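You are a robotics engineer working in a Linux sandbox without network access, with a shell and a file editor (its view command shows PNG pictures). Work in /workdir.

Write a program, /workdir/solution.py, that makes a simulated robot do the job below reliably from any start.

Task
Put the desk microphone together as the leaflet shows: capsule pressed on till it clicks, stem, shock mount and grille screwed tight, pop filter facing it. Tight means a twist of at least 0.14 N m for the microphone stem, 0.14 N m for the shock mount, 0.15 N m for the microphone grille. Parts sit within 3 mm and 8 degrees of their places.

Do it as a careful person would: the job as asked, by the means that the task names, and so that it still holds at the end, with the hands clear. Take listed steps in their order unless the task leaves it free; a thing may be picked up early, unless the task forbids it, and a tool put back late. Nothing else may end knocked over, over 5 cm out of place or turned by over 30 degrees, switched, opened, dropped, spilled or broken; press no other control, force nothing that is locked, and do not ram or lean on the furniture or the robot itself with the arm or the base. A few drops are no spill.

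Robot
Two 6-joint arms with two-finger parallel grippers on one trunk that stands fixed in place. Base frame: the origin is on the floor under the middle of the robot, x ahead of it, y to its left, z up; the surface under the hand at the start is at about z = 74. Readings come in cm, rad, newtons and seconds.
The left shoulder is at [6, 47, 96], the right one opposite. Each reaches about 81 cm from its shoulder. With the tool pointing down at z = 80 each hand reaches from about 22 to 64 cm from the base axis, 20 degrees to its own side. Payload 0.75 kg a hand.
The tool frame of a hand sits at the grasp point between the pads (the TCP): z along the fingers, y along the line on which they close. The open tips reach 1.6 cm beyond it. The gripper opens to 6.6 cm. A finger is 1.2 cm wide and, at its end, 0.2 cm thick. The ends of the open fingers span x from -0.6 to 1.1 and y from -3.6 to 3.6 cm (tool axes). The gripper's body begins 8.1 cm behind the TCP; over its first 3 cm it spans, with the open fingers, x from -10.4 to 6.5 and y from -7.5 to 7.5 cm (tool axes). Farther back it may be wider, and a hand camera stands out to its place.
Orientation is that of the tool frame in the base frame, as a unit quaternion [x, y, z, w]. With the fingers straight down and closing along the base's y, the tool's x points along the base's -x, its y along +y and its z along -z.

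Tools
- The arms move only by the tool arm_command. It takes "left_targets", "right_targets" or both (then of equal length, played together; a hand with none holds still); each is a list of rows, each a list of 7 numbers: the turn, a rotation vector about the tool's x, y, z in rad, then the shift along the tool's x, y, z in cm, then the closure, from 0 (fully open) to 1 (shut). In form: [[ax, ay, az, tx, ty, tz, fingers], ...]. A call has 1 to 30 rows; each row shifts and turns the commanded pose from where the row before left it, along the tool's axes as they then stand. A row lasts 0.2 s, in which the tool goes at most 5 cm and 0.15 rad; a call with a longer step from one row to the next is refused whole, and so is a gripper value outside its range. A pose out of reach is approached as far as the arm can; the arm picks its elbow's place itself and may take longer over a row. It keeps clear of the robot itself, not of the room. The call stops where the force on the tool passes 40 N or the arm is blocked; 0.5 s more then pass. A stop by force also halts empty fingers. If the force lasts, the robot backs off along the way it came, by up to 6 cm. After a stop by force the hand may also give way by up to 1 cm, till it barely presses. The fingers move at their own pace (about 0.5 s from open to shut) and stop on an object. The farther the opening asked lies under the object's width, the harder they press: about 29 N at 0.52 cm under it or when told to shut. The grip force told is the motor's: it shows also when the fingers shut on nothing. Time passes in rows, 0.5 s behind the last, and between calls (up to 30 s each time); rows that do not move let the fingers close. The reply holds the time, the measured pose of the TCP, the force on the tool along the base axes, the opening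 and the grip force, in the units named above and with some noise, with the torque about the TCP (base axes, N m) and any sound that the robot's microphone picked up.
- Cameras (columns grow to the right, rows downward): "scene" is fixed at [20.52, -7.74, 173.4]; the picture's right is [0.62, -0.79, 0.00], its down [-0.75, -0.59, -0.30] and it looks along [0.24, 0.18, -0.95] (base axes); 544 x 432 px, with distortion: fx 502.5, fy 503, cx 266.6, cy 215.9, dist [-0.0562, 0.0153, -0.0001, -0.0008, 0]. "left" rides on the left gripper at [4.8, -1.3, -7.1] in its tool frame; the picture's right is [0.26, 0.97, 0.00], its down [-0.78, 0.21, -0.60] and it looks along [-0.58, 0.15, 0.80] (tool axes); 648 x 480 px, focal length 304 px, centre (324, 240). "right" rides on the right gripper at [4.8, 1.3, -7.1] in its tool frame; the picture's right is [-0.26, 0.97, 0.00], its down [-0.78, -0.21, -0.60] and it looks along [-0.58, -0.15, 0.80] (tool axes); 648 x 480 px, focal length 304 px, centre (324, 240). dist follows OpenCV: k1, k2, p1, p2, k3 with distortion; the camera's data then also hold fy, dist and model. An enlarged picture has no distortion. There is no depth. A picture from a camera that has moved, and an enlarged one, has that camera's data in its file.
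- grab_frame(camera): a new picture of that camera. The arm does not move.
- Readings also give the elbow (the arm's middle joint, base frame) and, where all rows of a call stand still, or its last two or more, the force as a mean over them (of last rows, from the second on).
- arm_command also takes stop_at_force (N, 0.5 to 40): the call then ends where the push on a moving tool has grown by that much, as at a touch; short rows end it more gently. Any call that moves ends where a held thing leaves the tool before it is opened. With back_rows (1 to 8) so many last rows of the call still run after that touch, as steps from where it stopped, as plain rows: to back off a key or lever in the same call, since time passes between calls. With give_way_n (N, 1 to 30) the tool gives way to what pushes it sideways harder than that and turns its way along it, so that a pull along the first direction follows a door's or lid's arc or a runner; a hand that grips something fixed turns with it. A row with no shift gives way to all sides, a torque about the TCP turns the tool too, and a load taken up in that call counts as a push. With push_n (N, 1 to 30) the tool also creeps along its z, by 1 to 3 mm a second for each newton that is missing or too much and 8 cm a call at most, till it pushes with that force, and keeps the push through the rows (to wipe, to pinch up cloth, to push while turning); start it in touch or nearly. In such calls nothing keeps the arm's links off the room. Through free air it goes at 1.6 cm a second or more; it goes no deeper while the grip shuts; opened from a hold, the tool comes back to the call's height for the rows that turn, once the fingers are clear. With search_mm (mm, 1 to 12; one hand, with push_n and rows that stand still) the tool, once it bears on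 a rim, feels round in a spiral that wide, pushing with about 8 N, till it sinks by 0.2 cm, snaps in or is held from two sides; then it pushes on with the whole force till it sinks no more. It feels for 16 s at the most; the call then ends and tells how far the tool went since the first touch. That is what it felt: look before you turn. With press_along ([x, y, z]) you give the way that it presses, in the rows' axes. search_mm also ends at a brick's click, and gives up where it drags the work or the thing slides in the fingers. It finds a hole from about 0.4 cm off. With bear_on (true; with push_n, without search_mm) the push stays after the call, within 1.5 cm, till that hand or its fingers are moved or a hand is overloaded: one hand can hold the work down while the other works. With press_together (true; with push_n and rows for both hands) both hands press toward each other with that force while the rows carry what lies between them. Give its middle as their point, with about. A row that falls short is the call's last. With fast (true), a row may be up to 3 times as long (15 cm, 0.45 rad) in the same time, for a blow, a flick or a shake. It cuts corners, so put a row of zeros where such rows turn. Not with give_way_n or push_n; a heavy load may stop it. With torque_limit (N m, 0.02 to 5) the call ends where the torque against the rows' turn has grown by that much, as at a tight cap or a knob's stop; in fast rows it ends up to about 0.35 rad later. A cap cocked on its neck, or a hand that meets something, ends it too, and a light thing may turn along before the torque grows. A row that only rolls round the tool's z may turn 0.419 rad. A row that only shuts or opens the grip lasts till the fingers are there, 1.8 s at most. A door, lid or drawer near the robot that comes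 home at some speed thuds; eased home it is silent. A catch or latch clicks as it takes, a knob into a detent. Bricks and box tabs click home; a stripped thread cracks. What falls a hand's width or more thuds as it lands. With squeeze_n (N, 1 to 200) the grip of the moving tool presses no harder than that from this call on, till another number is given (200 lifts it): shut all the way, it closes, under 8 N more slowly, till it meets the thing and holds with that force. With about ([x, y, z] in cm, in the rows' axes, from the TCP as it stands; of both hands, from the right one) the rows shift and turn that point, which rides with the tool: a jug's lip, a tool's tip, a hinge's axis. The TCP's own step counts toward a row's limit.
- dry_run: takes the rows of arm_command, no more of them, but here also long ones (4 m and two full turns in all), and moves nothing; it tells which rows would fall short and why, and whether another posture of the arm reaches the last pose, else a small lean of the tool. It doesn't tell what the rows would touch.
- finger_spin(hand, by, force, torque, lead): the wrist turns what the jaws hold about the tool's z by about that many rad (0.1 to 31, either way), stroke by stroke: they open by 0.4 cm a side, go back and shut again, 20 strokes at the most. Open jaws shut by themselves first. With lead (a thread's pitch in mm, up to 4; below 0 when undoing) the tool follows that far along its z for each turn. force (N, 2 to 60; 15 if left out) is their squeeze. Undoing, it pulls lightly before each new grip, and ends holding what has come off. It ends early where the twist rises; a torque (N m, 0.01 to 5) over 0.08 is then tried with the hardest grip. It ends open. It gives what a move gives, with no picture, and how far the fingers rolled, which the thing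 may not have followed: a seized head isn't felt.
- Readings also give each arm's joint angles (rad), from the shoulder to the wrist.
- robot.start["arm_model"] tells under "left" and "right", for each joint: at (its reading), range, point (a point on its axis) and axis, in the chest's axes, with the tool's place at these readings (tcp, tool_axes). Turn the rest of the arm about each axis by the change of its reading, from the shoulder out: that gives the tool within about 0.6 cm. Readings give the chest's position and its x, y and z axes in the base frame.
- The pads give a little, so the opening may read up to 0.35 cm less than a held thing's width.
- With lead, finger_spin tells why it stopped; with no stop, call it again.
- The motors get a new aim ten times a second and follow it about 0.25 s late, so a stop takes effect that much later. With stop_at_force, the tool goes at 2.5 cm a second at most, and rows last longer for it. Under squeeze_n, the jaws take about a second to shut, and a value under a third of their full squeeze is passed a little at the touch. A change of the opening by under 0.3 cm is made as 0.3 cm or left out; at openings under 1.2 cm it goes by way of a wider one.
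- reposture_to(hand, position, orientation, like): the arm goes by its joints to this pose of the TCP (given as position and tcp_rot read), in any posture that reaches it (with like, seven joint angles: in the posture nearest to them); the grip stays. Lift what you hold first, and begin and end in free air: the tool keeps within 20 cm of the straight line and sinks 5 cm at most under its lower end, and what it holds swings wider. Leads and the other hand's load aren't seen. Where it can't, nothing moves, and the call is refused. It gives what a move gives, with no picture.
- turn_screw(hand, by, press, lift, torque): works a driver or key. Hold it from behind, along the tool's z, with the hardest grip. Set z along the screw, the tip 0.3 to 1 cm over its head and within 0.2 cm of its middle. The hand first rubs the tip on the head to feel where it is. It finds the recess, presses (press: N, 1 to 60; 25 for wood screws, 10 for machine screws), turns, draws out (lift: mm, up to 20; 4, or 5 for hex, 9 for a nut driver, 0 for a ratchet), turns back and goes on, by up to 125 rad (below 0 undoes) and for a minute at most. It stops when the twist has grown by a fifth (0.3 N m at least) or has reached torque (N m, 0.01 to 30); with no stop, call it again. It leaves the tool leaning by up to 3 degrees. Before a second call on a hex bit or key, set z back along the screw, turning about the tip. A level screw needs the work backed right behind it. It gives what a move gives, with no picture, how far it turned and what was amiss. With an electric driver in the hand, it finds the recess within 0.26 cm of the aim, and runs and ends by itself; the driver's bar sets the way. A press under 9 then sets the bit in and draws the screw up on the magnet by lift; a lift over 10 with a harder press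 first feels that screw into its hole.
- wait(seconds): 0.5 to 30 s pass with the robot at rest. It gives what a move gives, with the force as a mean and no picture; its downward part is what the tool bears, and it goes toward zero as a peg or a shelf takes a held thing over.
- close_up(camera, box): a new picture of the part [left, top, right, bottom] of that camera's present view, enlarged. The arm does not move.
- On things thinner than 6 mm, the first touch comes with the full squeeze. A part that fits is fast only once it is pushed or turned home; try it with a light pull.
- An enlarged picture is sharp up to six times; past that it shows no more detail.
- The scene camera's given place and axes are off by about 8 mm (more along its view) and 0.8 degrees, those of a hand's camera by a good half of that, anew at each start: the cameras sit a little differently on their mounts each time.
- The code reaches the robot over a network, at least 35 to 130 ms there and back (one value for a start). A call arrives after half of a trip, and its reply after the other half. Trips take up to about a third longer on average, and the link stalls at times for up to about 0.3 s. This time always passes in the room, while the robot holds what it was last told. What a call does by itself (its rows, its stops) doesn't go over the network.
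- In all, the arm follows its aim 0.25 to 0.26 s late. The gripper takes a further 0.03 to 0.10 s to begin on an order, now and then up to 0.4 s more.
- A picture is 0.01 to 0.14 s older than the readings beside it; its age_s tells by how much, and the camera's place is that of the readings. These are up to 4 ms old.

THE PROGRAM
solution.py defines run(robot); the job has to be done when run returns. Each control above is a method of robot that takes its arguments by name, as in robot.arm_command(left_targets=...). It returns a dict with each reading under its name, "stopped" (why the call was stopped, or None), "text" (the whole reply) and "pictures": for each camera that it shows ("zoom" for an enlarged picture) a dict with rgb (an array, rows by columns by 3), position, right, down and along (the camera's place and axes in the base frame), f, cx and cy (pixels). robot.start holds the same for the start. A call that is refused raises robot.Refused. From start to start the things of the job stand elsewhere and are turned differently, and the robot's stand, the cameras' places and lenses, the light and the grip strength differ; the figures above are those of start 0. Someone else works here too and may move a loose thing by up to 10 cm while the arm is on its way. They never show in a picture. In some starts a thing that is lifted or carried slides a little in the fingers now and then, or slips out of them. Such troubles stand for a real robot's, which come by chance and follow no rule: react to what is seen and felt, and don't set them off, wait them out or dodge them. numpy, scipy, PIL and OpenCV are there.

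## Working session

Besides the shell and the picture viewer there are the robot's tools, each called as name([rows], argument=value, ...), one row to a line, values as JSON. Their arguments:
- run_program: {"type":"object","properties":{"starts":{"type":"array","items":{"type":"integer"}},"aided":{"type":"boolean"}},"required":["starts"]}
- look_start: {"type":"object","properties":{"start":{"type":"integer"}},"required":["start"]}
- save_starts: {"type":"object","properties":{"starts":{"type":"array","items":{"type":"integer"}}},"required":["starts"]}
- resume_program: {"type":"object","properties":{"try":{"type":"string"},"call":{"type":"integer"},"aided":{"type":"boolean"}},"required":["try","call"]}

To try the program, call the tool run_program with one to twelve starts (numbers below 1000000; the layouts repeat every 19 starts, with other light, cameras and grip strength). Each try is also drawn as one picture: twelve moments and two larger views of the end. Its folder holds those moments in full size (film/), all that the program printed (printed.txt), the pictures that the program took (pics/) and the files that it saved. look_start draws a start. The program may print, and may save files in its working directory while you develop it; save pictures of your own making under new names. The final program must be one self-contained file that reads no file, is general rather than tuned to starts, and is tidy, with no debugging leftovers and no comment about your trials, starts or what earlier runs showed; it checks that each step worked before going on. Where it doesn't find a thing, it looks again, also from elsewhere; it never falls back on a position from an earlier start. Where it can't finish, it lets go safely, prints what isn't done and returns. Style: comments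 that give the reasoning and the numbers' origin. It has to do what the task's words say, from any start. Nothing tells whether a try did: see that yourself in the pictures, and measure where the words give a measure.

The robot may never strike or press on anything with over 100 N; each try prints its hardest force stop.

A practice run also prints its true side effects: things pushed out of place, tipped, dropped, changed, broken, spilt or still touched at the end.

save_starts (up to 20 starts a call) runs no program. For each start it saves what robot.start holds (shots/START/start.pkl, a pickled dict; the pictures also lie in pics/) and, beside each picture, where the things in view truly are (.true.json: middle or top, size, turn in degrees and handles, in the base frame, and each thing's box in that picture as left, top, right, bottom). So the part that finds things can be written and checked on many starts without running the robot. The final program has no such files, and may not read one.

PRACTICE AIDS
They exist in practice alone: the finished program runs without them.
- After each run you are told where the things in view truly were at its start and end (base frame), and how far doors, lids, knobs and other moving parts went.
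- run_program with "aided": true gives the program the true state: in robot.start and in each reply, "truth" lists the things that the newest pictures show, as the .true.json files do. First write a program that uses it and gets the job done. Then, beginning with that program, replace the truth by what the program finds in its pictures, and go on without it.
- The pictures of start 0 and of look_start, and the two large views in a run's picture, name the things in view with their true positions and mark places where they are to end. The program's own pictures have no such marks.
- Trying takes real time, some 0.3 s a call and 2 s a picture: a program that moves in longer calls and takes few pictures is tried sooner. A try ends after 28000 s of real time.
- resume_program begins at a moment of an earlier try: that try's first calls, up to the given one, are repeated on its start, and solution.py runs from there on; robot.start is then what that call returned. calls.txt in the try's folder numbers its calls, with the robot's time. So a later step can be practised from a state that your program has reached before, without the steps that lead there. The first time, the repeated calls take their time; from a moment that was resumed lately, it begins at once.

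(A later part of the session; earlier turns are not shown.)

```bash
cd /workdir; cat src/d_arm.py src/e_cell.py
```

```text
# ---------------------------------------------------------------- the arms

OPEN = 6.6
LINK_RADIUS = 4.5
# The robot's bench. Dry runs stop the fingertips at x = 17.3 and z = 83.3; the rest allows for the readings' errors.
BENCH = Solid(list(itertools.product((-30, 18), (-70, 70), (0, 84))))


def about(axis, angles):
    """Rotation matrices about y (axis 1) or z (axis 2), for one angle or many."""
    R = np.zeros(np.shape(angles) + (3, 3))
    i, j = (axis + 1) % 3, (axis + 2) % 3
    R[..., axis, axis] = 1
    R[..., i, i] = R[..., j, j] = np.cos(angles)
    R[..., j, i] = np.sin(angles)
    R[..., i, j] = -np.sin(angles)
    return R


class Chain:
    """An arm's geometry: shoulder swing and lift, elbow, and a ball wrist (twist, bend, roll).

    The left arm reads its swing, twist and roll the other way round; here both count like the right.
    """

    JOINTS = [0, 1, 3, 4, 5, 6]  # the readings' third joint is fixed

    def __init__(self, model, chest):
        points = np.array(model["point"]) + chest
        self.shoulder = points[1]
        upper = points[3] - points[1]
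        self.lengths = norm(np.array([upper, points[5] - points[3], model["tcp"] + chest - points[5]]))
        self.kink = np.arccos(upper[2] / self.lengths[0]) - model["at"][1]
        self.signs = np.where([1, 0, 0, 1, 0, 1], model["axis"][0][2], 1)
        # The ranges less a margin for the zero errors; it is least at the shoulder's lift, which far reaches need.
        margin = np.array([0.2, 0.05, 0.2, 0.2, 0.2, 0.2])
        self.limits = np.array(model["range"])[self.JOINTS].T + [margin, -margin]
        self.limits[0, 4] = 0.25  # with the wrist near straight, small turns take wild swings of twist and roll

    def links(self, q):
        """The elbow's and the wrist's places and the tool's pose, for one set of angles or many."""
        q = np.moveaxis(q, -1, 0)
        swing = about(2, q[0])
        forearm = swing @ about(1, q[1] + q[2])
        elbow = self.shoulder + self.lengths[0] * (swing @ about(1, q[1] + self.kink))[..., 2]
        wrist = elbow + self.lengths[1] * forearm[..., 2]
        T = np.zeros(q.shape[1:] + (4, 4)) + np.eye(4)
        T[..., :3, :3] = forearm @ about(2, q[3]) @ about(1, q[4]) @ about(2, q[5])
        T[..., :3, 3] = wrist + self.lengths[2] * T[..., :3, 2]
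        return elbow, wrist, T

    def tool(self, q):
        return self.links(q)[2]

    def to_wrist(self, T):
        return T[..., :3, 3] - self.lengths[2] * T[..., :3, 2] - self.shoulder

    def spare(self, T):
        """How much farther the arm could stretch at that tool pose."""
        return self.lengths[:2].sum() - norm(self.to_wrist(T))

    def angles(self, T):
        """The joint angles for one tool pose or many (stretching as far as it goes)."""
        wrist, (upper, fore, _) = self.to_wrist(T), self.lengths
        elbow = np.arccos(np.clip((norm(wrist) ** 2 - upper ** 2 - fore ** 2) / (2 * upper * fore), -1, 1))
        lift = (np.arctan2(norm(wrist[..., :2]), wrist[..., 2])
                - np.arctan2(fore * np.sin(elbow), upper + fore * np.cos(elbow)))
        R = about(1, -lift - elbow) @ about(2, -bearing(wrist)) @ T[..., :3, :3]
        twist = bearing(R[..., 2])
        R = about(2, -twist) @ R
        return np.stack([bearing(wrist), lift - self.kink, elbow + self.kink, twist,
                         np.arctan2(R[..., 0, 2], R[..., 2, 2]), np.arctan2(R[..., 1, 0], R[..., 1, 1])], -1)

    def reaches(self, T, spare=0.4):
        """Whether the joints are in range at that tool pose, with so much stretch left."""
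        q = self.angles(T)
        return (self.spare(T) >= spare) & ((q > self.limits[0]) & (q < self.limits[1])).all(-1)

    def within(self, T, spare=1.0):
        """The pose, drawn level toward the shoulder as far as it takes to leave that much stretch."""
        wrist = self.to_wrist(T)
        most = np.sqrt(max((self.lengths[:2].sum() - spare) ** 2 - wrist[2] ** 2, 0))
        return shift(wrist * [1, 1, 0] * min(0, most / norm(wrist[:2]) - 1)) @ T

    def backed(self, T, distance):
        """The pose from which the hand comes in to T: steeper than a leaning hand points, to pass over things."""
        direction = UP - T[:3, 2]
        return self.within(shift(distance * direction / norm(direction)) @ T, min(1, self.spare(T)))


class Arm:
    """One arm and its camera, moved in true poses: the readings corrected by the calibration."""

    def __init__(self, robot, side):
        self.robot, self.side = robot, side
        self.readings = robot.start
        self.chain = Chain(robot.start["arm_model"][side], np.array(robot.start["chest position"]))
        self.mount = inverse(self.read_pose()) @ camera_pose(robot.start["pictures"][side])
        self.errors = np.zeros(12)  # the joints' zero errors, then the turn and shift of the camera on its mount
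        self.forget_slack()
        self.gap = OPEN  # the opening asked for
        self.load, self.held = None, np.eye(4)  # the name of the part in the fingers, and its pose in the tool frame
        self.way = None  # how it was taken
        self.picture = None  # the camera's latest
        self.clicked = False  # whether something was heard to snap home as this arm moved

    def forget_slack(self):
        self.slack = np.zeros(6)  # how far friction leaves each joint behind its command
        self.doubt = np.full(6, 10.0)  # the variance of that estimate

    def read(self, name):
        return self.readings[f"{self.side}_{name}"]

    def read_pose(self):
        return shift(self.read("position")) @ turn(Rotation.from_quat(self.read("tcp_rot")).as_rotvec())

    @property
    def q(self):
        """The true joint angles. The pose reads finer than the joints, except with the wrist straight."""
        coarse = np.array(self.read("joint angles"))[Chain.JOINTS] * self.chain.signs
        fine = self.chain.angles(self.read_pose())
        return (fine if abs(fine - coarse).max() < 0.02 else coarse) + self.errors[:6]

    @property
    def pose(self):
        return self.chain.tool(self.q)

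    def pieces(self):
        return finger_pieces(self.pose, self.read("finger_gap"))

    def skin(self, q):
        """Points on the hand and forearm at these joint angles."""
        elbow, wrist, T = self.chain.links(q)
        line = np.r_[np.linspace(elbow, wrist, 10), np.linspace(wrist, apply(T, -12 * UP), 4)]
        tube = (line[:, None] + LINK_RADIUS * np.r_[np.eye(3), -np.eye(3)]).reshape(-1, 3)
        fingers = [apply(P, solid.corners) for solid, P in finger_pieces(T, self.read("finger_gap"))]
        return np.concatenate([tube, apply(T, GRIPPER_SKIN), *fingers])

    def distances(self, q, gap, points):
        """How far the points lie from the forearm, hand and load at these joint angles, up to 5 cm.

        The fingers work close to things and are guided by eye, so they are granted 0.7 cm.
        """
        elbow, wrist, T = self.chain.links(q)
        share = np.clip((points - wrist) @ (elbow - wrist) / self.chain.lengths[1] ** 2, 0, 1)
        distances = np.minimum(norm(points - wrist - share[:, None] * (elbow - wrist)) - LINK_RADIUS, 5)
        local = apply(inverse(T), points)
        near = (abs(local - [-2, 0, -6]) < [14, 13, 21]).all(1)
        local = local[near]
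        folded = np.c_[local[:, 0], abs(local[:, 1]) - gap / 2, local[:, 2]]
        distances[near] = np.min(
            [distances[near], norm(local - np.clip(local, -20 * UP, -13 * UP)) - LINK_RADIUS]
            + [solid.distance(local) for solid in GRIPPER] + [solid.distance(folded) + 0.7 for _, solid in FINGERS[3:]]
            + [solid.distance(apply(inverse(self.held), local)) + 0.7 for solid in SHAPES.get(self.load, [])], 0)
        return distances

    def clearance(self, q, gap, points):
        """The least distance from the points, the table and the bench."""
        _, wrist, T = self.chain.links(q)
        finger = FINGER.reshape(-1, 3) + Y * gap / 2
        tips = apply(T, np.r_[finger, finger * [1, -1, 1]])
        if self.load:
            tips = np.r_[tips, apply(T @ self.held, CORNERS[self.load]) + 0.5 * UP]
        gripper = apply(T, GRIPPER_SKIN)
        return min(tips[:, 2].min() + 0.7 - TABLE, gripper[:, 2].min() - TABLE, self.distances(q, gap, points).min(initial=5),
                   BENCH.distance(tips).min() + 1.2, BENCH.distance(gripper).min(), BENCH.distance(wrist) - LINK_RADIUS)

    def heading(self, point):
        return bearing(point - self.chain.shoulder)

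    def on_mount(self, errors):
        """The camera's true pose in the tool frame, given these errors."""
        return shift(errors[9:]) @ self.mount @ turn(errors[6:9])

    def look(self):
        data = self.robot.grab_frame(camera=self.side)["pictures"][self.side]
        self.picture = Picture(data, self.pose @ self.on_mount(self.errors), self.pieces())
        return self.picture

    def would_see(self, T, points, pieces):
        """Which points the camera would see at that tool pose, past the fingers, the load and these solids."""
        picture = copy.copy(self.picture)
        picture.pose = T @ self.on_mount(self.errors)
        picture.blockers = finger_pieces(T, self.read("finger_gap")) + pieces
        return picture.behind([(solid, T @ self.held) for solid in SHAPES[self.load]]).sees(points)

    def viewpoint(self, target, aside, lean, roll, distance):
        """A tool pose from which the camera sees the target in the upper part of its picture, above the fingers."""
        aim = self.mount[:3, :3] @ [0, -0.42, 1]
        sight = hand_pose(self.heading(target) + aside, lean)
        T = sight @ turn(UP * roll) @ aligning(aim / norm(aim), UP)
        return placed(T, target - distance * sight[:3, 2] - T[:3, :3] @ self.mount[:3, 3])

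    def send(self, steps, **options):
        """Run rows (turn and shift) with the present grip; tells why they were stopped, if they were."""
        rows = [[*map(float, step), 1 - self.gap / OPEN] for step in steps]
        for first in range(0, len(rows), 30):
            self.readings = self.robot.arm_command(**{f"{self.side}_targets": rows[first:first + 30]}, **options)
            self.clicked |= "snap" in str(self.readings.get("heard"))
            if self.readings["stopped"]:
                self.forget_slack()  # a stop resets the command to the reading
                break
        return self.readings["stopped"]

    def lag(self, q):
        """Sag and friction band of each joint (rad). Both grow with the lever of the hand's weight; the
        factors are the command less the reading, over moves in both directions at several reaches."""
        elbow, _, T = self.chain.links(q)
        out = np.array([np.cos(q[0]), np.sin(q[0]), 0])
        levers = np.array([0, (T[:3, 3] - self.chain.shoulder) @ out, (T[:3, 3] - elbow) @ out, 0, 0, 0])
        return -1e-3 * levers * [0, 0.39, 0.28, 0, 0, 0], 1e-3 * (abs(levers) * [0, 0.285, 0.25, 0, 0, 0] + [2, 0, 0, 3, 4, 3])

    def follow(self, path, touching=False, lead=1, **options):
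        """Go through these joint angles, one row each, leading every joint by its sag and friction."""
        start, slack, steps = self.q, self.slack, []
        command = self.chain.tool(start - self.errors[:6] + slack + self.lag(start)[0])
        for q in path:
            sag, band = self.lag(q)
            sense = np.clip((q - start) / 2e-3, -1, 1)
            slack = lead * (sense * band + (1 - abs(sense)) * np.clip(self.slack, -band, band))
            change = difference(command, self.chain.tool(q - self.errors[:6] + slack + sag))
            count = int(max(norm(change[:3]) / 0.145, norm(change[3:]) / 4.8)) + 1  # a row's limits
            for _ in range(count):
                steps.append((change.reshape(2, 3) @ command[:3, :3]).ravel() / count)
                command = nudged(command, change / count)
        stopped = self.send(steps, **options)
        if not stopped:
            self.slack = q + slack - self.q
        if not stopped and not touching:
            # In free air a joint that moved trails by just its band; what is left over is an error of the estimate.
            moved = self.q - start
            seen = np.where((abs(moved) > 3e-3) & (moved * (q - start) > 0), np.sign(moved) * band,
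                            np.clip(self.slack, -band, band))
            self.doubt += 0.05 + (abs(q - start).max() / 0.1) ** 2
            gain = self.doubt / (self.doubt + 1) * (seen != self.slack)
            self.slack += gain * (seen - self.slack)
            self.doubt *= 1 - gain
        return stopped

    def line(self, goal, step=1.5):
        start = self.pose
        change = difference(start, goal)
        count = int(max(norm(change[:3]) / 0.1, norm(change[3:]) / step)) + 1
        return [self.chain.angles(nudged(start, change * k / count)) for k in range(1, count + 1)]

    def arc(self, corners):
        """Joint angles from corner to corner, spaced to 1.6 cm and 0.12 rad of the tool: a stretched arm
        that is driven faster trails so far that it counts as blocked."""
        path = []
        for a, b in zip(corners, corners[1:]):
            fine = np.linspace(a, b, 60)
            T = self.chain.tool(fine)
            turned = Rotation.from_matrix(T[1:, :3, :3] @ T[:-1, :3, :3].transpose(0, 2, 1)).magnitude()
            rows = np.r_[0, np.cumsum(np.maximum(norm(np.diff(T[:, :3, 3], axis=0)) / 1.6, turned / 0.12))]
            for share in np.interp(np.linspace(0, rows[-1], int(rows[-1]) + 2)[1:], rows, np.linspace(0, 1, 60)):
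                path.append(a + (b - a) * share)
        return path

    def move(self, goal, **options):
        return self.follow(self.line(goal), **options)

    def glide(self, goal, step=1.0):
        """A straight move in short calls, each aimed anew; it keeps within about 0.1 cm of the line."""
        start = self.pose
        change = difference(start, goal)
        count = int(norm(change[3:]) / step) + 1
        for k in range(1, count + 1):
            self.move(nudged(start, change * k / count))

    def arrive(self, goal):
        """Glide to a pose that has to be met closely; tells whether it was."""
        self.glide(goal, 0.8)
        for _ in range(2):
            if norm((self.pose - goal)[:3, 3]) > 0.12:
                self.move(goal)
        return norm((self.pose - goal)[:3, 3]) < 0.5

    def ease(self):
        """Take the command back to where the arm stands, so that it neither pushes nor creeps on when jolted."""
        self.follow([self.q], touching=True, lead=0)

    def lower(self, goal, deepest, give=0.25):
        """Feel straight down through goal until the hand trails by give, which takes a few newtons, or is
        deepest below it. Returns the height over goal at which it ended."""
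        aim = height = self.pose[2, 3] - goal[2, 3]
        while height - aim < give and height > -deepest:
            aim = min(aim, height) - 0.2
            self.move(shift(UP * aim) @ goal, touching=True)
            height = self.pose[2, 3] - goal[2, 3]
        return height

    def fingers(self, gap):
        self.gap = min(gap, OPEN)
        self.send([np.zeros(6)])
        return self.read("finger_gap")



# ---------------------------------------------------------------- the work place

ORDER = ("stem", "mount", "body", "capsule", "grille", "foam", "post", "filter")  # as in the leaflet
LYING = {name: 90 * DEG for name in ORDER} | {"stem": 100 * DEG, "filter": 93 * DEG}  # the tilt of a part on its side
CELLS = grid(np.arange(20, 84), np.arange(-46, 47)) + UP * TABLE


def stances(name, fallen):
    """The headings and tilts in which to look for a part. The stem is laid out lying, the others standing."""
    standing = [(heading, 0) for heading in np.arange(0, 360, 360 if name in ROUND else 8) * DEG]
    if name not in ORDER or not (fallen or name == "stem"):
        return standing
    tilts = [LYING[name]] + [54 * DEG] * (name == "mount")  # the mount also rests on the edges of its foot and cup
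    lying = list(itertools.product(np.arange(0, 360, 12) * DEG, tilts))
    return standing + lying + [(0, np.pi)] * (name in CUPS)


class Cell:
    """What is known of the work place, how it is found out, and how a hand gets about in it."""

    def __init__(self, robot):
        self.robot = robot
        self.left, self.right = self.arms = Arm(robot, "left"), Arm(robot, "right")
        self.first_view = robot.start["pictures"]["scene"]
        self.scene = camera_pose(self.first_view)  # the scene camera's pose, corrected once the hands have seen the base
        self.poses = {}  # of the parts that are not in a hand
        self.built, self.fast = ["base"], ["base"]  # the parts that are on their seats, and those that are home
        self.refuted = []  # parts and poses at which a hand has not found them
        self.at_first = None  # the scene camera's picture before anything was touched, and the parts' pixels in it
        # Points on all else that stands on the table. Until that is mapped, the hands stay 15 cm up
        # and short of the far edge, where the leaflet stands.
        self.others = CELLS[::3] + UP * np.where(CELLS[::3, :1] > 65, 27, 15)
        self.homes = {arm: self.home(arm) for arm in self.arms}

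    # ---- getting about

    def obstacles(self, arm=None, without=()):
        points = [apply(T, SKIN[name]) for name, T in self.poses.items() if name not in without]
        points += [other.skin(other.q) for other in self.arms if arm and other is not arm]
        return np.concatenate([self.others, *points])

    def home(self, arm):
        """Folded up by the shoulder, swung to where the arm hides least of the table from the scene camera."""
        q = arm.chain.angles(placed(hand_pose(0), arm.chain.shoulder + [22, 0, 8]))
        rays = np.linspace(DESK[::5], self.scene[:3, 3], 30)
        swung = [q + np.eye(6)[0] * angle * DEG for angle in (0, 25, -25, 50, -50, 75, -75)]
        return min(swung, key=lambda q: (arm.distances(q, OPEN, rays.reshape(-1, 3)) < 3).reshape(30, -1).any(0).sum())

    def route(self, arm, goal):
        """The lowest way to these joint angles that keeps 2.5 cm from everything, or as much as its ends do.

        Only a short way is direct; others pass at least 11 cm up, over any loose part that has been moved unseen.
        """
        points, start, routes = self.obstacles(arm), arm.q, []
        least = 12.6 + (GRIPS[arm.load][0] if arm.load else 0)
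        options = list(itertools.product(least + np.array([0, 4, 8, 13, 19]), (0, 8, 18)))
        short = norm((arm.chain.tool(goal) - arm.pose)[:2, 3]) < 5
        for height, inward in [(0, 0)] * int(short) + options:
            vias = []
            for q in (start, goal):
                T = arm.chain.tool(q)
                T[2, 3] = max(T[2, 3], TABLE + height)
                via = arm.chain.angles(arm.chain.within(T, 0.5 + inward))
                vias.append(via if via[4] > 0.25 and abs(via - q)[3:].max() < 0.8 else np.r_[via[:3], q[3:]])
            path = arm.arc([start, *vias, goal] if height else [start, goal])
            room = np.array([arm.clearance(q, arm.gap, points) for q in [start] + path])
            rows = np.arange(len(room))
            wanted = np.minimum(2.5, np.minimum(room[0] + 0.25 * rows, room[-1] + 0.25 * rows[::-1]) - 0.3)
            routes.append(((room - wanted).min(), path))
            if routes[-1][0] >= 0:
                break
        margin, path = max(routes, key=lambda route: route[0])
        if margin < -1.8:
            raise Trouble(f"no free way for the {arm.side} hand")
        return path

    def travel(self, arm, goal):
        """Go to these joint angles, round whatever is known."""
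        for _ in range(3):
            if abs(arm.q - goal).max() < 0.01 or not arm.follow(self.route(arm, goal)):
                return
            if arm.load and arm.read("finger_gap") < 0.3:
                break
        raise Trouble(f"the {arm.side} hand was stopped on its way")

    def use(self, arm):
        """Get the other arm out of the way."""
        for other in self.arms:
            if other is not arm and abs(other.q - self.homes[other]).max() > 0.1:
                self.travel(other, self.homes[other])

    def view(self, arm, target, aside=0, lean=30, roll=0, distance=32):
        """A picture of the target from the free viewpoint nearest to the one asked for (degrees, cm), if any."""
        asked, points = np.array([aside, lean, distance]), self.obstacles(arm)
        options = itertools.product((-25, -12, 0, 12, 25), range(10, 61, 5), (26, 29, 32, 36, 40))
        for aside, lean, distance in sorted(options, key=lambda option: norm((option - asked) / [25, 15, 8])):
            T = arm.viewpoint(target, aside * DEG, lean * DEG, roll * DEG, distance)
            q = arm.chain.angles(T)
            if arm.chain.reaches(T, 2.5) and abs(q[3]) < 1.3 and arm.clearance(q, OPEN, points) > 3:
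                self.travel(arm, q)
                return [arm.look()]
        return []

    # ---- finding things

    def overview(self):
        """One sharp picture of the work area, pieced together from enlargements of the scene camera's view."""
        self.use(None)
        whole = Picture(self.first_view, camera_pose(self.first_view))
        zoom = 11 / whole.scale(DESK.mean(0))  # 11 px per cm shows the smallest part 23 px wide
        area = CELLS[CELLS[:, 0] < 80][::7] - 4 * X
        pixels = whole.project(np.r_[area, area + UP * 8])
        pixels = pixels[whole.inside(pixels)]
        low, tile = pixels.min(0), whole.size / zoom
        size = (np.ptp(pixels, axis=0) * zoom).astype(int)
        centre = (whole.centre - low) * zoom
        canvas = np.full((size[1], size[0], 3), 128, np.uint8)
        for index in np.unique((pixels - low) // (0.9 * tile), axis=0):
            corner = np.clip(low + (0.9 * index - 0.05) * tile, 0, whole.size - tile)
            piece = self.robot.close_up(camera="scene", box=[int(v) for v in (*corner, *(corner + tile))])["pictures"]["zoom"]
            k = whole.focal * zoom / piece["f"]
            cv2.warpAffine(piece["rgb"], np.c_[np.eye(2) * k, centre - k * np.array([piece["cx"], piece["cy"]])],
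                           tuple(size.tolist()), canvas, borderMode=cv2.BORDER_TRANSPARENT)
        picture = Picture(dict(rgb=canvas, f=whole.focal * zoom, cx=centre[0], cy=centre[1]), self.scene)
        if self.at_first:
            earlier, parts = self.at_first
            changed = abs(cv2.blur(picture.tints - earlier.tints, (5, 5)) / [0.25, 0.1, 0.06]).max(-1) > 1
            picture.scenery = cv2.dilate(changed | parts, None, iterations=3) == 0
        return picture

    def sweep(self, aside=0):
        """Pictures of the whole table from the hands."""
        pictures = []
        for arm, y in ((self.left, 14), (self.right, -16)):
            self.use(arm)
            for x in (34, 48, 62):
                pictures += self.view(arm, np.array([x, y, TABLE]), aside)
        return pictures

    def look(self, arm):
        """A picture from the hand, with the other hand as a thing in the way."""
        other = self.left if arm is self.right else self.right
        return arm.look().behind(other.pieces() + [(solid, other.pose) for solid in GRIPPER])

    def pieces(self, without=()):
        return [(solid, T) for name, T in self.poses.items() if name not in without for solid in SHAPES[name]]

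    def on_table(self, name):
        return name in self.poses and apply(self.poses[name], CORNERS[name])[:, 2].min() < TABLE + 0.7

    def refute(self, name, reason):
        self.refuted.append((name, self.poses[name]))
        raise Trouble(reason)

    def is_refuted(self, name, T):
        return any(other == name and norm(middle(name, P) - middle(name, T)) < 1.5 and P[:3, 2] @ T[:3, 2] > 0.9
                   for other, P in self.refuted)

    def judge(self, name, guess, pictures):
        """The mean likeness in the three best of the nearest pictures that show the place, and the best fit."""
        centre, fits = middle(name, guess), []
        if centre[0] > 75 or abs(centre[1]) > 46 or self.is_refuted(name, guess):
            return 0, guess
        for picture in sorted(pictures, key=lambda picture: -picture.scale(centre)):
            picture = picture.behind(self.pieces([name]))
            if len(fits) < 6 and picture.shows(name, guess):
                fits.append(refined(picture, name, best_match(picture, name, guess, 1.5)[1]))
        fits = sorted(fits, key=lambda fit: -fit[0])[:3]
        if not fits:
            return 0, guess
        # A part that has been moved can't be where the scene camera has seen something else all along.
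        stale = pictures[0].lookup(pictures[0].scenery, pictures[0].project(apply(fits[0][1], SKIN[name]))).mean()
        return np.mean([score for score, _ in fits]) * (1 - 0.4 * stale), fits[0][1]

    def identify(self, names, pictures, fallen=False):
        """Search one picture after the other for these parts; all pictures judge what is found."""
        for picture in pictures:
            names = [name for name in names if name not in self.poses]
            if not names:
                return
            known = cv2.dilate(picture.mask(self.pieces() + picture.blockers), None, iterations=4) > 0
            unexplained = ~(picture.bare | picture.scenery | known)
            found = [(*self.judge(name, T, pictures), name)
                     for name in names for T in candidates(picture, name, stances(name, fallen), unexplained)]
            for score, T, name in sorted(found, key=lambda one: -one[0]):
                apart = all(solid.distance(apply(inverse(P), middle(name, T))) > 0.5 for solid, P in self.pieces())
                if score > 0.42 and apart and name not in self.poses:
                    self.poses[name] = T

    def outside_parts(self, points):
        """Which points lie more than 1.5 cm beside every known part, seen from above."""
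        skins = np.concatenate([apply(T, SKIN[name]) for name, T in self.poses.items()])
        return KDTree(skins[:, :2]).query(points[:, :2])[0] > 1.5

    def chart(self, pictures):
        """Map what else stands about: a cell holds something up to where a picture sees the table through it."""
        voxels = CELLS[:, None] + UP * np.arange(0.5, 28)[:, None]
        free, taken = np.zeros((2, *voxels.shape[:2]))
        for picture in pictures:
            known = picture.mask(self.pieces() + picture.blockers) > 0
            pixels, scale = picture.project(voxels), picture.scale(voxels)
            inside = picture.inside(pixels)
            free += inside & (picture.lookup(distance_transform_edt(picture.bare & ~known), pixels) > 0.5 * scale)
            taken += (inside & ~picture.lookup(picture.bare, pixels)
                      & (picture.lookup(distance_transform_edt(~known), pixels) > scale))
        solid = np.cumprod(free <= 0.1 * taken, 1) > 0
        solid &= (solid & (taken > 0))[:, :3].any(1)[:, None]
        solid &= self.outside_parts(CELLS)[:, None]
        # What has other things behind it is carved too little; nothing stands free that is much taller than wide.
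        solid = solid.reshape(64, 93, -1)
        solid &= np.arange(28) < 4.5 + 3.5 * distance_transform_edt(solid[..., 0])[..., None]
        self.others = voxels[(solid & ~binary_erosion(solid, border_value=1)).reshape(free.shape)]
```

```bash
cd /workdir; cat src/f_plan.py src/g_hand.py
```

```text
# ---------------------------------------------------------------- choosing grips and places

# What each part goes on, how high its underside is over that one's at first touch and when home, and how far
# it may stand over its home until it is screwed or pressed.
Seat = collections.namedtuple("Seat", "support rim home rise")
SEATS = {"stem": Seat("base", 3.2, 2.2, 0.55), "mount": Seat("stem", 4.6, 3.7, 0.5),
         "body": Seat("mount", 4.4, 1.65, 0), "capsule": Seat("body", 9.15, 8.45, 0.3),
         "grille": Seat("body", 8.4, 7.85, 0.3), "foam": Seat("grille", 4.4, 0.2, 3.2),
         "post": Seat("base", 2.8, 1.3, 0), "filter": Seat("post", 11.7, 10.2, 0)}
# Where a part is carried: the height over its underside and its width there. The base is slid by its stud.
GRIPS = {"base": (3.45, 0.7), "stem": (2.6, 1.8), "mount": (3.2, 5.4), "body": (6.3, 4.1), "capsule": (1.5, 2.0),
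         "grille": (2.6, 4.1), "foam": (3.0, 5.6), "post": (9.4, 1.2), "filter": (9.0, 0.7)}
# The same near the foot, for a part that lies or stands on its head.
LOW_GRIPS = {"stem": (0.7, 2.6), "mount": (2.5, 5.4), "capsule": (0.4, 2.0), "filter": (1.1, 1.7)}
# The same for turning the screwed parts, whose axis must then be the tool's: the TCP's height when they are home.
TWISTS = {"stem": (2.2, 2.6), "mount": (3.9, 5.4), "grille": (2.8, 4.1)}
PAD = np.array([0.5, 0, 0.6])  # the middle of the pads, in the tool frame
TWIST_AXIS = 0.3 * X  # the pads end 0.25 cm beside the roll axis, so a screw is held a little farther in
TURNS = {"base": 1, "post": 4, "filter": 2}  # how many turns about its axis leave a part alike; round ones get 36
SAFE = 39  # from this x on, a part that falls is unlikely to roll over the table's edge, 20 cm away
STROKE = 2.2  # the roll joint turns screws between minus and plus this angle

Grasp = collections.namedtuple("Grasp", "tool width cost")  # the tool's pose in the part's frame
Way = collections.namedtuple("Way", "cost arm grasp pose key")  # an arm's hold on a part at a pose


def grasps(name):
    """The fingers close across the part's axis and lean along it. Steep leans serve for a part that lies;
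    a thin one is then taken with the very tips, which must stay off the table."""
    headings = range(0, {"base": 360, "post": 90}.get(name, 1), 15)
    most = 50 if name == "base" else 150 if name in CUPS else 120
    found = []
    for heading, lean in itertools.product(headings, range(-most, most + 1, 10)):
        backs = (0, 0.45, 0.85) if name in ("stem", "capsule", "post") and abs(lean) > 30 else (0,)
        low = lean > 60 if name == "stem" else abs(lean) > 100 and name in ("mount", "capsule")
        for (height, width), back in itertools.product([GRIPS[name]] + ([LOW_GRIPS[name]] if low else []), backs):
            centre = UP * height + STUD * (name == "base")
            tool = shift(centre) @ hand_pose(heading * DEG, lean * DEG) @ shift(-PAD - UP * back)
            found.append(Grasp(tool, width, 5 * back + (heading > 0 and name == "post") / 2))
    for lean in range(40, 91, 10) if name == "filter" else ():  # its disc lies flat, so the foot is all there is
        height, width = LOW_GRIPS[name]
        found.append(Grasp(shift(UP * height) @ hand_pose(90 * DEG, lean * DEG) @ shift(-PAD - UP * 0.45), width, 3))
    return found


GRASPS = {name: grasps(name) for name in GRIPS}


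def opening(width):
    return min(width + 1.6, OPEN)


def seat(name, poses):
    """The part's pose when home, upright over the top of its support."""
    support, rim, home, _ = SEATS[name]
    axis = {"stem": STUD, "post": PEG}.get(name, 0)
    top = apply(poses[support], axis + UP * rim)
    return shift(top + UP * (home - rim)) @ turn(UP * bearing(poses["base" if name in ROUND else support][:2, 0]))


def assembled(base, before=None):
    """The poses of the parts that are on the base when the turn of that part comes, or at the end."""
    poses = {"base": base}
    for name in itertools.takewhile(lambda name: name != before, ORDER):
        poses[name] = seat(name, poses)
    return poses


BUILT = assembled(np.eye(4))


def twisting_pose(arm, name, part, roll):
    """The hand upright over a screwed part, with its roll joint at that angle."""
    centre = apply(part, UP * TWISTS[name][0])
    return placed(hand_pose(arm.heading(centre) - roll), centre) @ shift(-TWIST_AXIS)


def effort(arm, T):
    """Upright hands with the camera on the near side, and joints far from their ends, are the most exact."""
    twist, bend, roll = np.moveaxis(arm.chain.angles(T), -1, 0)[3:]
    terms = [np.arccos(np.clip(-T[..., 2, 2], -1, 1)) / 0.8, twist / 1.2, roll / 2.5,
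             np.maximum(0, 6 - arm.chain.spare(T)) / 3, np.maximum(0, 0.6 - bend) / 0.25]
    return np.square(terms).sum(0) + np.maximum(0, 2 * T[..., 2, 0])


def crowding(arm, T, gap, points):
    """The cost of the hand's least clearance as it comes in to T: none from 2.5 cm on, endless under 0.8."""
    least = 2.5
    for back in (0, 3, 7):
        pose = arm.chain.backed(T, back)
        least = min(least, arm.clearance(arm.chain.angles(pose), gap, points) if arm.chain.reaches(pose, 0.3) else 0)
        if least < 0.8:
            return np.inf
    return (2.5 - least) ** 2


class Holds:
    """The ways to hold a part at a pose among these points, and to lift it straight from there.

    Their efforts are known at once, for each arm, grasp and turn about the part's axis; the dearer
    clearance is worked out only for those that come into question.
    """

    def __init__(self, arms, name, pose, points, lift=2.5, setbacks=np.zeros((1, 1))):
        self.arms, self.grasps, self.known = arms, GRASPS[name], {}
        self.points = points[(norm(points - pose[:3, 3]) < 28) | (points[:, 2] > TABLE + 12)]
        count = TURNS.get(name, 36)
        self.variants = np.array([pose @ turn(UP * 2 * np.pi * k / count) for k in range(count)])
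        tools = self.variants @ np.array([[grasp.tool] for grasp in self.grasps])
        # The hand points down, and closes level or, on a round part that lies, nearly so.
        slant = abs(tools[..., 2, 1])
        fitting = (tools[..., 2, 2] < -0.45) & (slant < (0.55 if name in ROUND else 0.1))
        self.efforts = np.full((2, *fitting.shape), np.inf)
        for efforts, arm in zip(self.efforts, arms):
            T = tools[fitting]
            possible = arm.chain.reaches(T) & (arm.chain.spare(shift(lift * UP) @ T) > 0.3)
            efforts[fitting] = np.where(possible, effort(arm, T), np.inf)
        self.efforts += 5 * slant + [[grasp.cost] for grasp in self.grasps] + setbacks[..., None]

    def way(self, key):
        """The cheapest way for one arm and grasp."""
            arm, grasp, efforts = self.arms[key[0]], self.grasps[key[1]], self.efforts[key]
            best = Way(np.inf, arm, grasp, None, key)
            for k in np.argsort(efforts):
                if efforts[k] >= best.cost:
                    break
                cost = efforts[k] + crowding(arm, self.variants[k] @ grasp.tool, opening(grasp.width), self.points)
                if cost < best.cost:
                    best = Way(cost, arm, grasp, self.variants[k], key)
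            self.known[key] = best


def cheapest(*holds, limit=np.inf):
    """The least joint cost under limit (or else inf), and the ways, of holds that share arm and grasp."""
    bounds, best = sum(one.efforts.min(-1) for one in holds), (np.inf, *[None] * len(holds))
    for key in sorted(np.ndindex(bounds.shape), key=bounds.item):
        if bounds[key] >= min(limit, best[0]):
            break
        if holds[0].way(key).cost < np.inf:
            ways = [one.way(key) for one in holds]
            if sum(way.cost for way in ways) < min(limit, best[0]):
                best = (sum(way.cost for way in ways), *ways)
    return best


class Planner(Cell):
    """Chooses which hand takes a part and how, where the microphone is built, and where parts wait."""

    def __init__(self, robot):
        super().__init__(robot)
        self.spot = None  # where the stud is to be
        # Extra costs, by arm and grasp, of holds that have failed in taking a part, and in seating it.
        self.missed, self.misled = ({name: np.zeros((2, len(GRASPS[name]))) for name in GRASPS} for _ in range(2))

    @contextlib.contextmanager
    def blaming(self, setbacks, name, way, trouble):
        """After that trouble, this hold and those like it count dearer, so that it isn't simply repeated."""
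        try:
            yield
        except trouble:
            setbacks[name][way.key[0], [grasp.tool[:3, 2] @ way.grasp.tool[:3, 2] > 0.95 for grasp in GRASPS[name]]] += 3
            raise

    @property
    def site(self):
        """The base's pose when it has been slid to the spot."""
        return shift((self.spot - apply(self.poses["base"], STUD)) * [1, 1, 0]) @ self.poses["base"]

    def cloud(self, poses, without=()):
        return np.concatenate([self.others] + [apply(T, SKIN[name]) for name, T in poses.items() if name not in without])

    def holds(self, name, pose=None, poses=None):
        """The holds on the part where it is, or at that pose, with the others where they are, or at poses."""
        points = self.cloud(poses or self.poses, [name])
        if pose is None:
            return Holds(self.arms, name, self.poses[name], points, setbacks=self.missed[name])
        return Holds(self.arms, name, pose, points)

    def seatings(self, name, poses):
        """The holds in which the part can be seated."""
        lift = SEATS[name].rim - SEATS[name].home + 1.5
        return Holds(self.arms, name, seat(name, poses), self.cloud(poses, [name]), lift, self.misled[name])

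    def steadying(self, poses):
        """The cost and the tool pose of the left hand's hold on the body: level, between mount and grille."""
        centre, points, options = poses["body"][:3, 3] + 5.3 * UP, self.cloud(poses, ROUND[:5]), []
        for aside in np.arange(-40, 41, 10) * DEG:
            T = placed(hand_pose(self.left.heading(centre) + aside, 88 * DEG), centre) @ shift(-0.4 * X)
            options.append((effort(self.left, T) / 10 + crowding(self.left, T, OPEN, points), T))
        return min(options, key=lambda option: option[0])

    def hindrance(self, site):
        """A function that tells how far points lie outside the base's lane and the hands' room round the stud."""
        base, stud = self.poses["base"], apply(site, STUD)
        rim = apply(base, SKIN["base"][SKIN["base"][:, 2] < 0.3])[:, :2]
        lane = KDTree(np.linspace(rim, rim + (site - base)[:2, 3], 20).reshape(-1, 2))
        return lambda points: np.minimum(lane.query(points[:, :2])[0] - 1.8, norm((points - stud)[:, :2]) - 9)

    def in_the_way(self, site):
        outside = self.hindrance(site)
        return [name for name in ROUND
                if name not in self.built and outside(apply(self.poses[name], SKIN[name])).min() < 0]

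    def choose_site(self):
        """The right hand must stand upright over the grille with room to turn, the left reach the body from
        the side, and the post and filter come straight from their board. Few parts should have to be moved."""
        base, sites = self.poses["base"], []
        racked = {name: self.poses[name] for name in RACKED if name in self.poses and name not in self.built}
        fixed = self.cloud(racked)
        tolls = {name: 1 if cheapest(self.holds(name))[0] < np.inf else 6 for name in ROUND if name not in self.built}
        for spot in [apply(base, STUD), *grid(np.arange(31, 50, 2), np.arange(-24, 7, 2))]:
            site = shift((spot - apply(base, STUD)) * [1, 1, 0]) @ base
            spare = self.right.chain.spare(twisting_pose(self.right, "grille", assembled(site)["grille"], 0))
            way = norm(site[:3, 3] - base[:3, 3])
            if spare > 2.5 and self.hindrance(site)(fixed[fixed[:, 2] < TABLE + 4]).min(initial=1) > 0:
                risks = (max(0, 7 - spare) / 3) ** 2 + max(0, SAFE - spot[0]) / 3
                sites.append((sum(map(tolls.get, self.in_the_way(site))) + way / 15 + risks, site))
        picks = {name: Holds(self.arms, name, racked[name], self.cloud(racked, [name, "post"]))
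                 for name in racked.keys() - {"board"}}
        best = (np.inf, None)
        for cost, site in sorted(sites, key=lambda one: one[0]):
            if cost + 2 > best[0]:  # the holds cost this much at the least
                break
            poses = assembled(site)
            if "grille" not in self.fast:
                twists = [twisting_pose(self.right, "stem", poses["stem"], roll) for roll in np.linspace(-1, 1, 9) * STROKE]
                cost += 2 * max(crowding(self.right, T, OPEN, fixed) for T in twists) + self.steadying(poses | racked)[0]
            for name, holds in picks.items():
                if cost < best[0]:
                    seatings = self.seatings(name, assembled(site, name))
                    cost += min(cheapest(holds, seatings, limit=20)[0], cheapest(seatings)[0] + 20)
            best = min(best, (cost, site), key=lambda one: one[0])
        if best[1] is None:
            raise Trouble("there is no room to build the microphone")
        self.spot = apply(best[1], STUD)

    def leg(self, handle):
        """A hold on that part of the microphone and how far it can slide it toward the site, the farther the better."""
        holds, points = self.holds(handle), self.obstacles(without=self.built)
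        way = (self.site - self.poses["base"])[:3, 3]
        steps, best = np.linspace(0, way, int(norm(way) / 3) + 2), (np.inf, None, None)
        for key in sorted(np.ndindex(holds.efforts.shape[:2]), key=holds.efforts.min(-1).item):
            if holds.efforts[key].min() + 3 >= best[0]:
                break
            worst, arm, grasp, pose, _ = pick = holds.way(key)
            for k, step in enumerate(steps[1:] if worst < np.inf else [], 1):
                T = shift(step) @ pose @ grasp.tool
                worst = max(worst, effort(arm, T) + crowding(arm, T, opening(grasp.width), points))
                if worst + 3 >= best[0]:
                    break
                best = min(best, ((worst + 3) * (len(steps) - 1) / k, pick, step), key=lambda one: one[0])
        if best[1] is None:
            raise Trouble("no hand can slide the base")
        return best[1:]

    def onward(self, name):
        """The poses of all parts when this one's turn comes."""
        return self.poses | assembled(self.site, name)

    def carriage(self, name, pose=None):
        """The cost, the pick and the put of taking the part to its seat in one hold, when its turn comes."""
        later = self.onward(name)
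        return cheapest(self.holds(name, pose, later), self.seatings(name, later))

    def obstructor(self, name, movable):
        """Of these parts, the one most in the way of an arm that is to take this one, and points on that arm."""
        _, way = cheapest(self.holds(name, None, {other: T for other, T in self.poses.items() if other not in movable}))
        if not way or not movable:
            return None, ()
        q = way.arm.chain.angles(way.arm.chain.backed(way.pose @ way.grasp.tool, 1))
        rooms = {other: way.arm.distances(q, OPEN, apply(self.poses[other], SKIN[other])).min() for other in movable}
        nearest = min(rooms, key=rooms.get)
        return (nearest, way.arm.skin(q)) if rooms[nearest] < 4 else (None, ())

    def spots(self, name, near, avoid=()):
        """Free spots for the part: near that place, with room round them, off the points to avoid, and about
        48 cm from a shoulder, where that hand can lean any way."""
        spots = grid(np.arange(29, 57, 3), np.arange(-35, 30, 3)) + UP * TABLE
        room = KDTree(np.vstack([self.cloud(self.poses, [name]), *avoid])[:, :2]).query(spots[:, :2])[0]
        room = np.minimum(room - 2.5, self.hindrance(self.site)(spots)) - RADIUS[name]
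        reach = np.min([abs(norm((spots - arm.chain.shoulder)[:, :2]) - 48) for arm in self.arms], 0)
        risks = np.maximum(0, 5 - room) / 2 + np.maximum(0, SAFE - spots[:, 0]) / 10
        order = np.argsort(norm(spots - near) / 20 + reach / 6 + risks)
        return spots[order[room[order] > 0.5]]

    def staging(self, name, avoid):
        """A pick and a put that stand the part on a free spot, or else lay it there so that it can be stood up."""
        picks, later, spots = self.holds(name), self.onward(name), self.spots(name, self.poses[name][:3, 3], avoid)
        seatings, best = self.seatings(name, later), (np.inf, None, None)
        for rank, spot in enumerate(spots[:80:2]):
            pose = resting(name, spot)
            cost, pick, put = cheapest(picks, self.holds(name, pose), limit=best[0] - rank / 4)
            if cost < np.inf:
                cost += rank / 4 + min(30, cheapest(self.holds(name, pose, later), seatings, limit=30)[0])
                best = min(best, (cost, pick, put), key=lambda one: one[0])
        for spot in spots[:20:2] if best[1] is None else []:
            standing = self.holds(name, resting(name, spot))
            for heading in np.arange(0, 360, 15) * DEG:
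                lying = self.holds(name, resting(name, spot, heading, LYING[name]))
                cost, pick, put = cheapest(picks, lying, limit=best[0])
                if cost < np.inf:
                    cost += cheapest(lying, standing, limit=best[0] - cost)[0]
                    best = min(best, (cost, pick, put), key=lambda one: one[0])
        if best[1] is None:
            raise Trouble(f"no hand can set the {name} down anywhere")
        return best[1:]


# ---------------------------------------------------------------- handling parts

class Handler(Planner):
    """Takes parts, sets them down and slides the base, each time guided by the hand's own camera."""

    def find(self, arm, name, guess, doubt, turned=0.1):
        """The pose of a loose part that should be about doubt (cm) and turned (rad) from the guess."""
        tilting = 0.02 if name in RACKED else 0.01
        yawing = 0.001 if name in ROUND and abs(guess[2, 2]) > 0.5 else turned
        fit = best_fit(self.look(arm).behind(self.pieces([name])), SHAPES[name], guess,
                       [tilting, tilting, yawing, doubt, doubt, 0.25], shift(middle(name, guess)))
        if fit.quality < 0.42:
            self.refute(name, f"the {name} is not where it was expected")
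        self.poses[name] = fit.pose
        return fit.pose

    def sight(self, picture, turned=0.06):
        """Find all that is fast as one shape; it may have turned about the stud by about that much (rad)."""
        base = levelled("base", self.poses["base"])
        solids = [solid.moved(BUILT[name]) for name in self.fast for solid in SHAPES[name]]
        fit = best_fit(picture.behind(self.pieces(self.fast)), solids, base, [0.01, 0.01, turned, 0.4, 0.4, 0.25],
                       shift(apply(base, STUD)))
        if fit.length < 5:  # from close above, a wide part may hide all that is under it
            return
        if fit.quality < 0.35:
            raise Trouble("the microphone is not where it was")
        self.poses |= {name: fit.pose @ BUILT[name] for name in self.built}

    def measure(self, arm):
        """Find how the load sits in the fingers; returns the picture, with the load as a thing in the way.

        The pads centre it and square it up, but it may slide between them and pivot about y.
        """
        name, T, picture = arm.load, arm.pose, self.look(arm)
        planned = inverse(arm.way.grasp.tool)
        guess = T @ shift(PAD - apply(planned @ inverse(arm.held), PAD)) @ planned  # as planned, but slid as last seen
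        solids = SHAPES[name]
        if name == "foam":  # it narrows as a whole between the fingers
            solids = [solid.moved(np.diag([1, 0.955, 1, 1])) for solid in solids]
        fit, pivoted, sunk = (best_fit(picture, solids, shift(-drop * UP) @ guess,
                                       [0.003, pivot, 0.003, slide, 0.08, slide], T @ shift(PAD))
                              for drop, pivot, slide in ((0, 0.015, 0.3), (0, 0.15, 0.5), (1.8, 0.15, 0.6)))
        if pivoted.quality > fit.quality + 0.1:  # one picture tells a pivot to 3 degrees only, so it must be plain
            fit = pivoted
        lead = -0.08 if name == "grille" else 0.1  # the grille's mesh offers edges to a wrong fit too
        if sunk.quality > fit.quality + lead and (fit.pose - sunk.pose)[2, 3] > 1:
            fit = sunk
        if fit.quality < (0.5 if name == "foam" else 0.35) or arm.read("finger_gap") < 0.3:
            raise Trouble(f"the {name} is not in the fingers")
        arm.held = inverse(T) @ fit.pose
        return picture.behind([(solid, fit.pose) for solid in SHAPES[name]])

    def close_at(self, arm, T, name, width):
        """Foam would be squashed flat by the full force, so it is only narrowed by 0.3 cm."""
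        if not arm.arrive(T):
            raise Missed(f"the fingers don't get to the {name}")
        arm.ease()
        if abs(arm.fingers(width - 0.3 if name == "foam" else 0) - width) > 0.6:
            raise Missed(f"the fingers have missed the {name}")

    def grip(self, name, way):
        """Close the fingers on a loose part, finding it anew twice on the way in."""
        arm, tool, pose = way.arm, way.grasp.tool, way.pose
        self.use(arm)
        arm.fingers(opening(way.grasp.width))
        self.travel(arm, arm.chain.angles(arm.chain.backed(pose @ tool, 7)))
        pose = self.find(arm, name, pose, 0.8)
        for back in (6.5, 3.5):
            arm.glide(arm.chain.backed(pose @ tool, back), 1.5)
        with self.blaming(self.missed, name, way, Missed):
            self.close_at(arm, self.find(arm, name, pose, 0.3, 0.04) @ tool, name, way.grasp.width)

    def take(self, name, way):
        arm = way.arm
        self.grip(name, way)
        arm.load, arm.way, arm.held = name, way, inverse(way.grasp.tool)
        from_table, lifted = self.on_table(name), shift(2.5 * UP) @ arm.pose
        del self.poses[name]
        arm.glide(lifted, 0.7)  # straight up, which frees a part from its peg
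        self.measure(arm)
        if from_table and norm(apply(way.grasp.tool @ arm.held, PAD) - PAD) > 1.1:  # the pads are 2 cm long
            self.put(way._replace(pose=shift(-2.5 * UP) @ lifted @ inverse(way.grasp.tool)))
            raise Askew(f"the {name} has slid in the fingers")

    def let_go(self, arm, gap, back=4):
        """Stop pushing, so that the hand doesn't spring when it opens, and back away."""
        arm.ease()
        arm.fingers(gap)
        arm.load = None
        arm.glide(arm.chain.backed(arm.pose, back), 1.4)

    def put(self, way):
        """Set the load down on the table."""
        arm, name = way.arm, way.arm.load
        self.travel(arm, arm.chain.angles(shift(2.5 * UP) @ way.pose @ way.grasp.tool))
        self.measure(arm)
        goal = way.pose @ inverse(arm.held)
        arm.glide(shift(0.8 * UP) @ goal)
        arm.lower(goal, 1.2)
        self.let_go(arm, opening(way.grasp.width))
        self.poses[name], self.missed[name][:] = way.pose, 0
        self.find(arm, name, way.pose, 0.5)
        arm.move(arm.chain.backed(arm.pose, 3))

    def arrange(self, urgent):
        """Move the parts that stand in the way, or that no easy hold takes to their seats. If one can't be
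        taken, and can't wait until its turn has cleared the way, what obstructs the arm is moved first."""
        moves = collections.Counter()
        for _ in range(16):
            loose = [name for name in ORDER if name not in self.built and (name in urgent or not self.racked(name))]
            hindering = self.in_the_way(self.site)
            todo = [name for name in loose
                    if name in hindering or self.carriage(name)[0] >= (10 if moves[name] < 2 else np.inf)]
            costs = {name: cheapest(self.holds(name))[0] for name in ORDER if name not in self.built}
            movable = [name for name in costs if costs[name] < np.inf]
            name, avoid = min((name for name in todo if name in movable), key=costs.get, default=None), ()
            for stuck in todo:
                if not name and (stuck in urgent + hindering
                                 or cheapest(self.holds(stuck, None, self.onward(stuck)))[0] == np.inf):
                    name, avoid = self.obstructor(stuck, [other for other in movable if moves[other] < 3])
                if not name and stuck in urgent:
                    self.refute(stuck, f"no hand can get at the {stuck}")
            if not name:
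                return
            moves[name] += 1
            pick, put = self.staging(name, avoid)
            self.take(name, pick)
            self.put(put)
        raise Trouble("the parts can't be laid out within reach")

    def racked(self, name):
        return name in RACKED and self.poses[name][2, 3] > TABLE + 0.6 and self.poses[name][2, 2] > 0.9

    def slide(self):
        """Slide the base to the site by its stud, or by what is screwed on it: it is heavier than a hand may lift."""
        handle = self.fast[:3][-1]
        for _ in range(6):
            if norm((self.site - self.poses["base"])[:2, 3]) < 1.5:
                self.spot = apply(self.poses["base"], STUD)
                return
            way, step = self.leg(handle)
            arm = way.arm
            self.grip(handle, way)
            start, aim = arm.pose, step
            for _ in range(4):  # against the base's friction the hand trails by up to 3 cm, so it aims beyond
                if arm.follow(arm.line(shift(aim) @ start, 0.8), touching=True):
                    raise Trouble("the base has slipped out of the fingers, or met something")
                gone = (arm.pose - start)[:3, 3] * [1, 1, 0]
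                if norm(step - gone) < 0.6:
                    break
                aim = aim + step - gone
            self.poses |= {name: shift(gone) @ self.poses[name] for name in self.built}
            self.let_go(arm, opening(way.grasp.width), 7)
            self.sight(self.look(arm), 0.3)  # it swings round behind the stud
        raise Trouble("the base doesn't come to its place")
```

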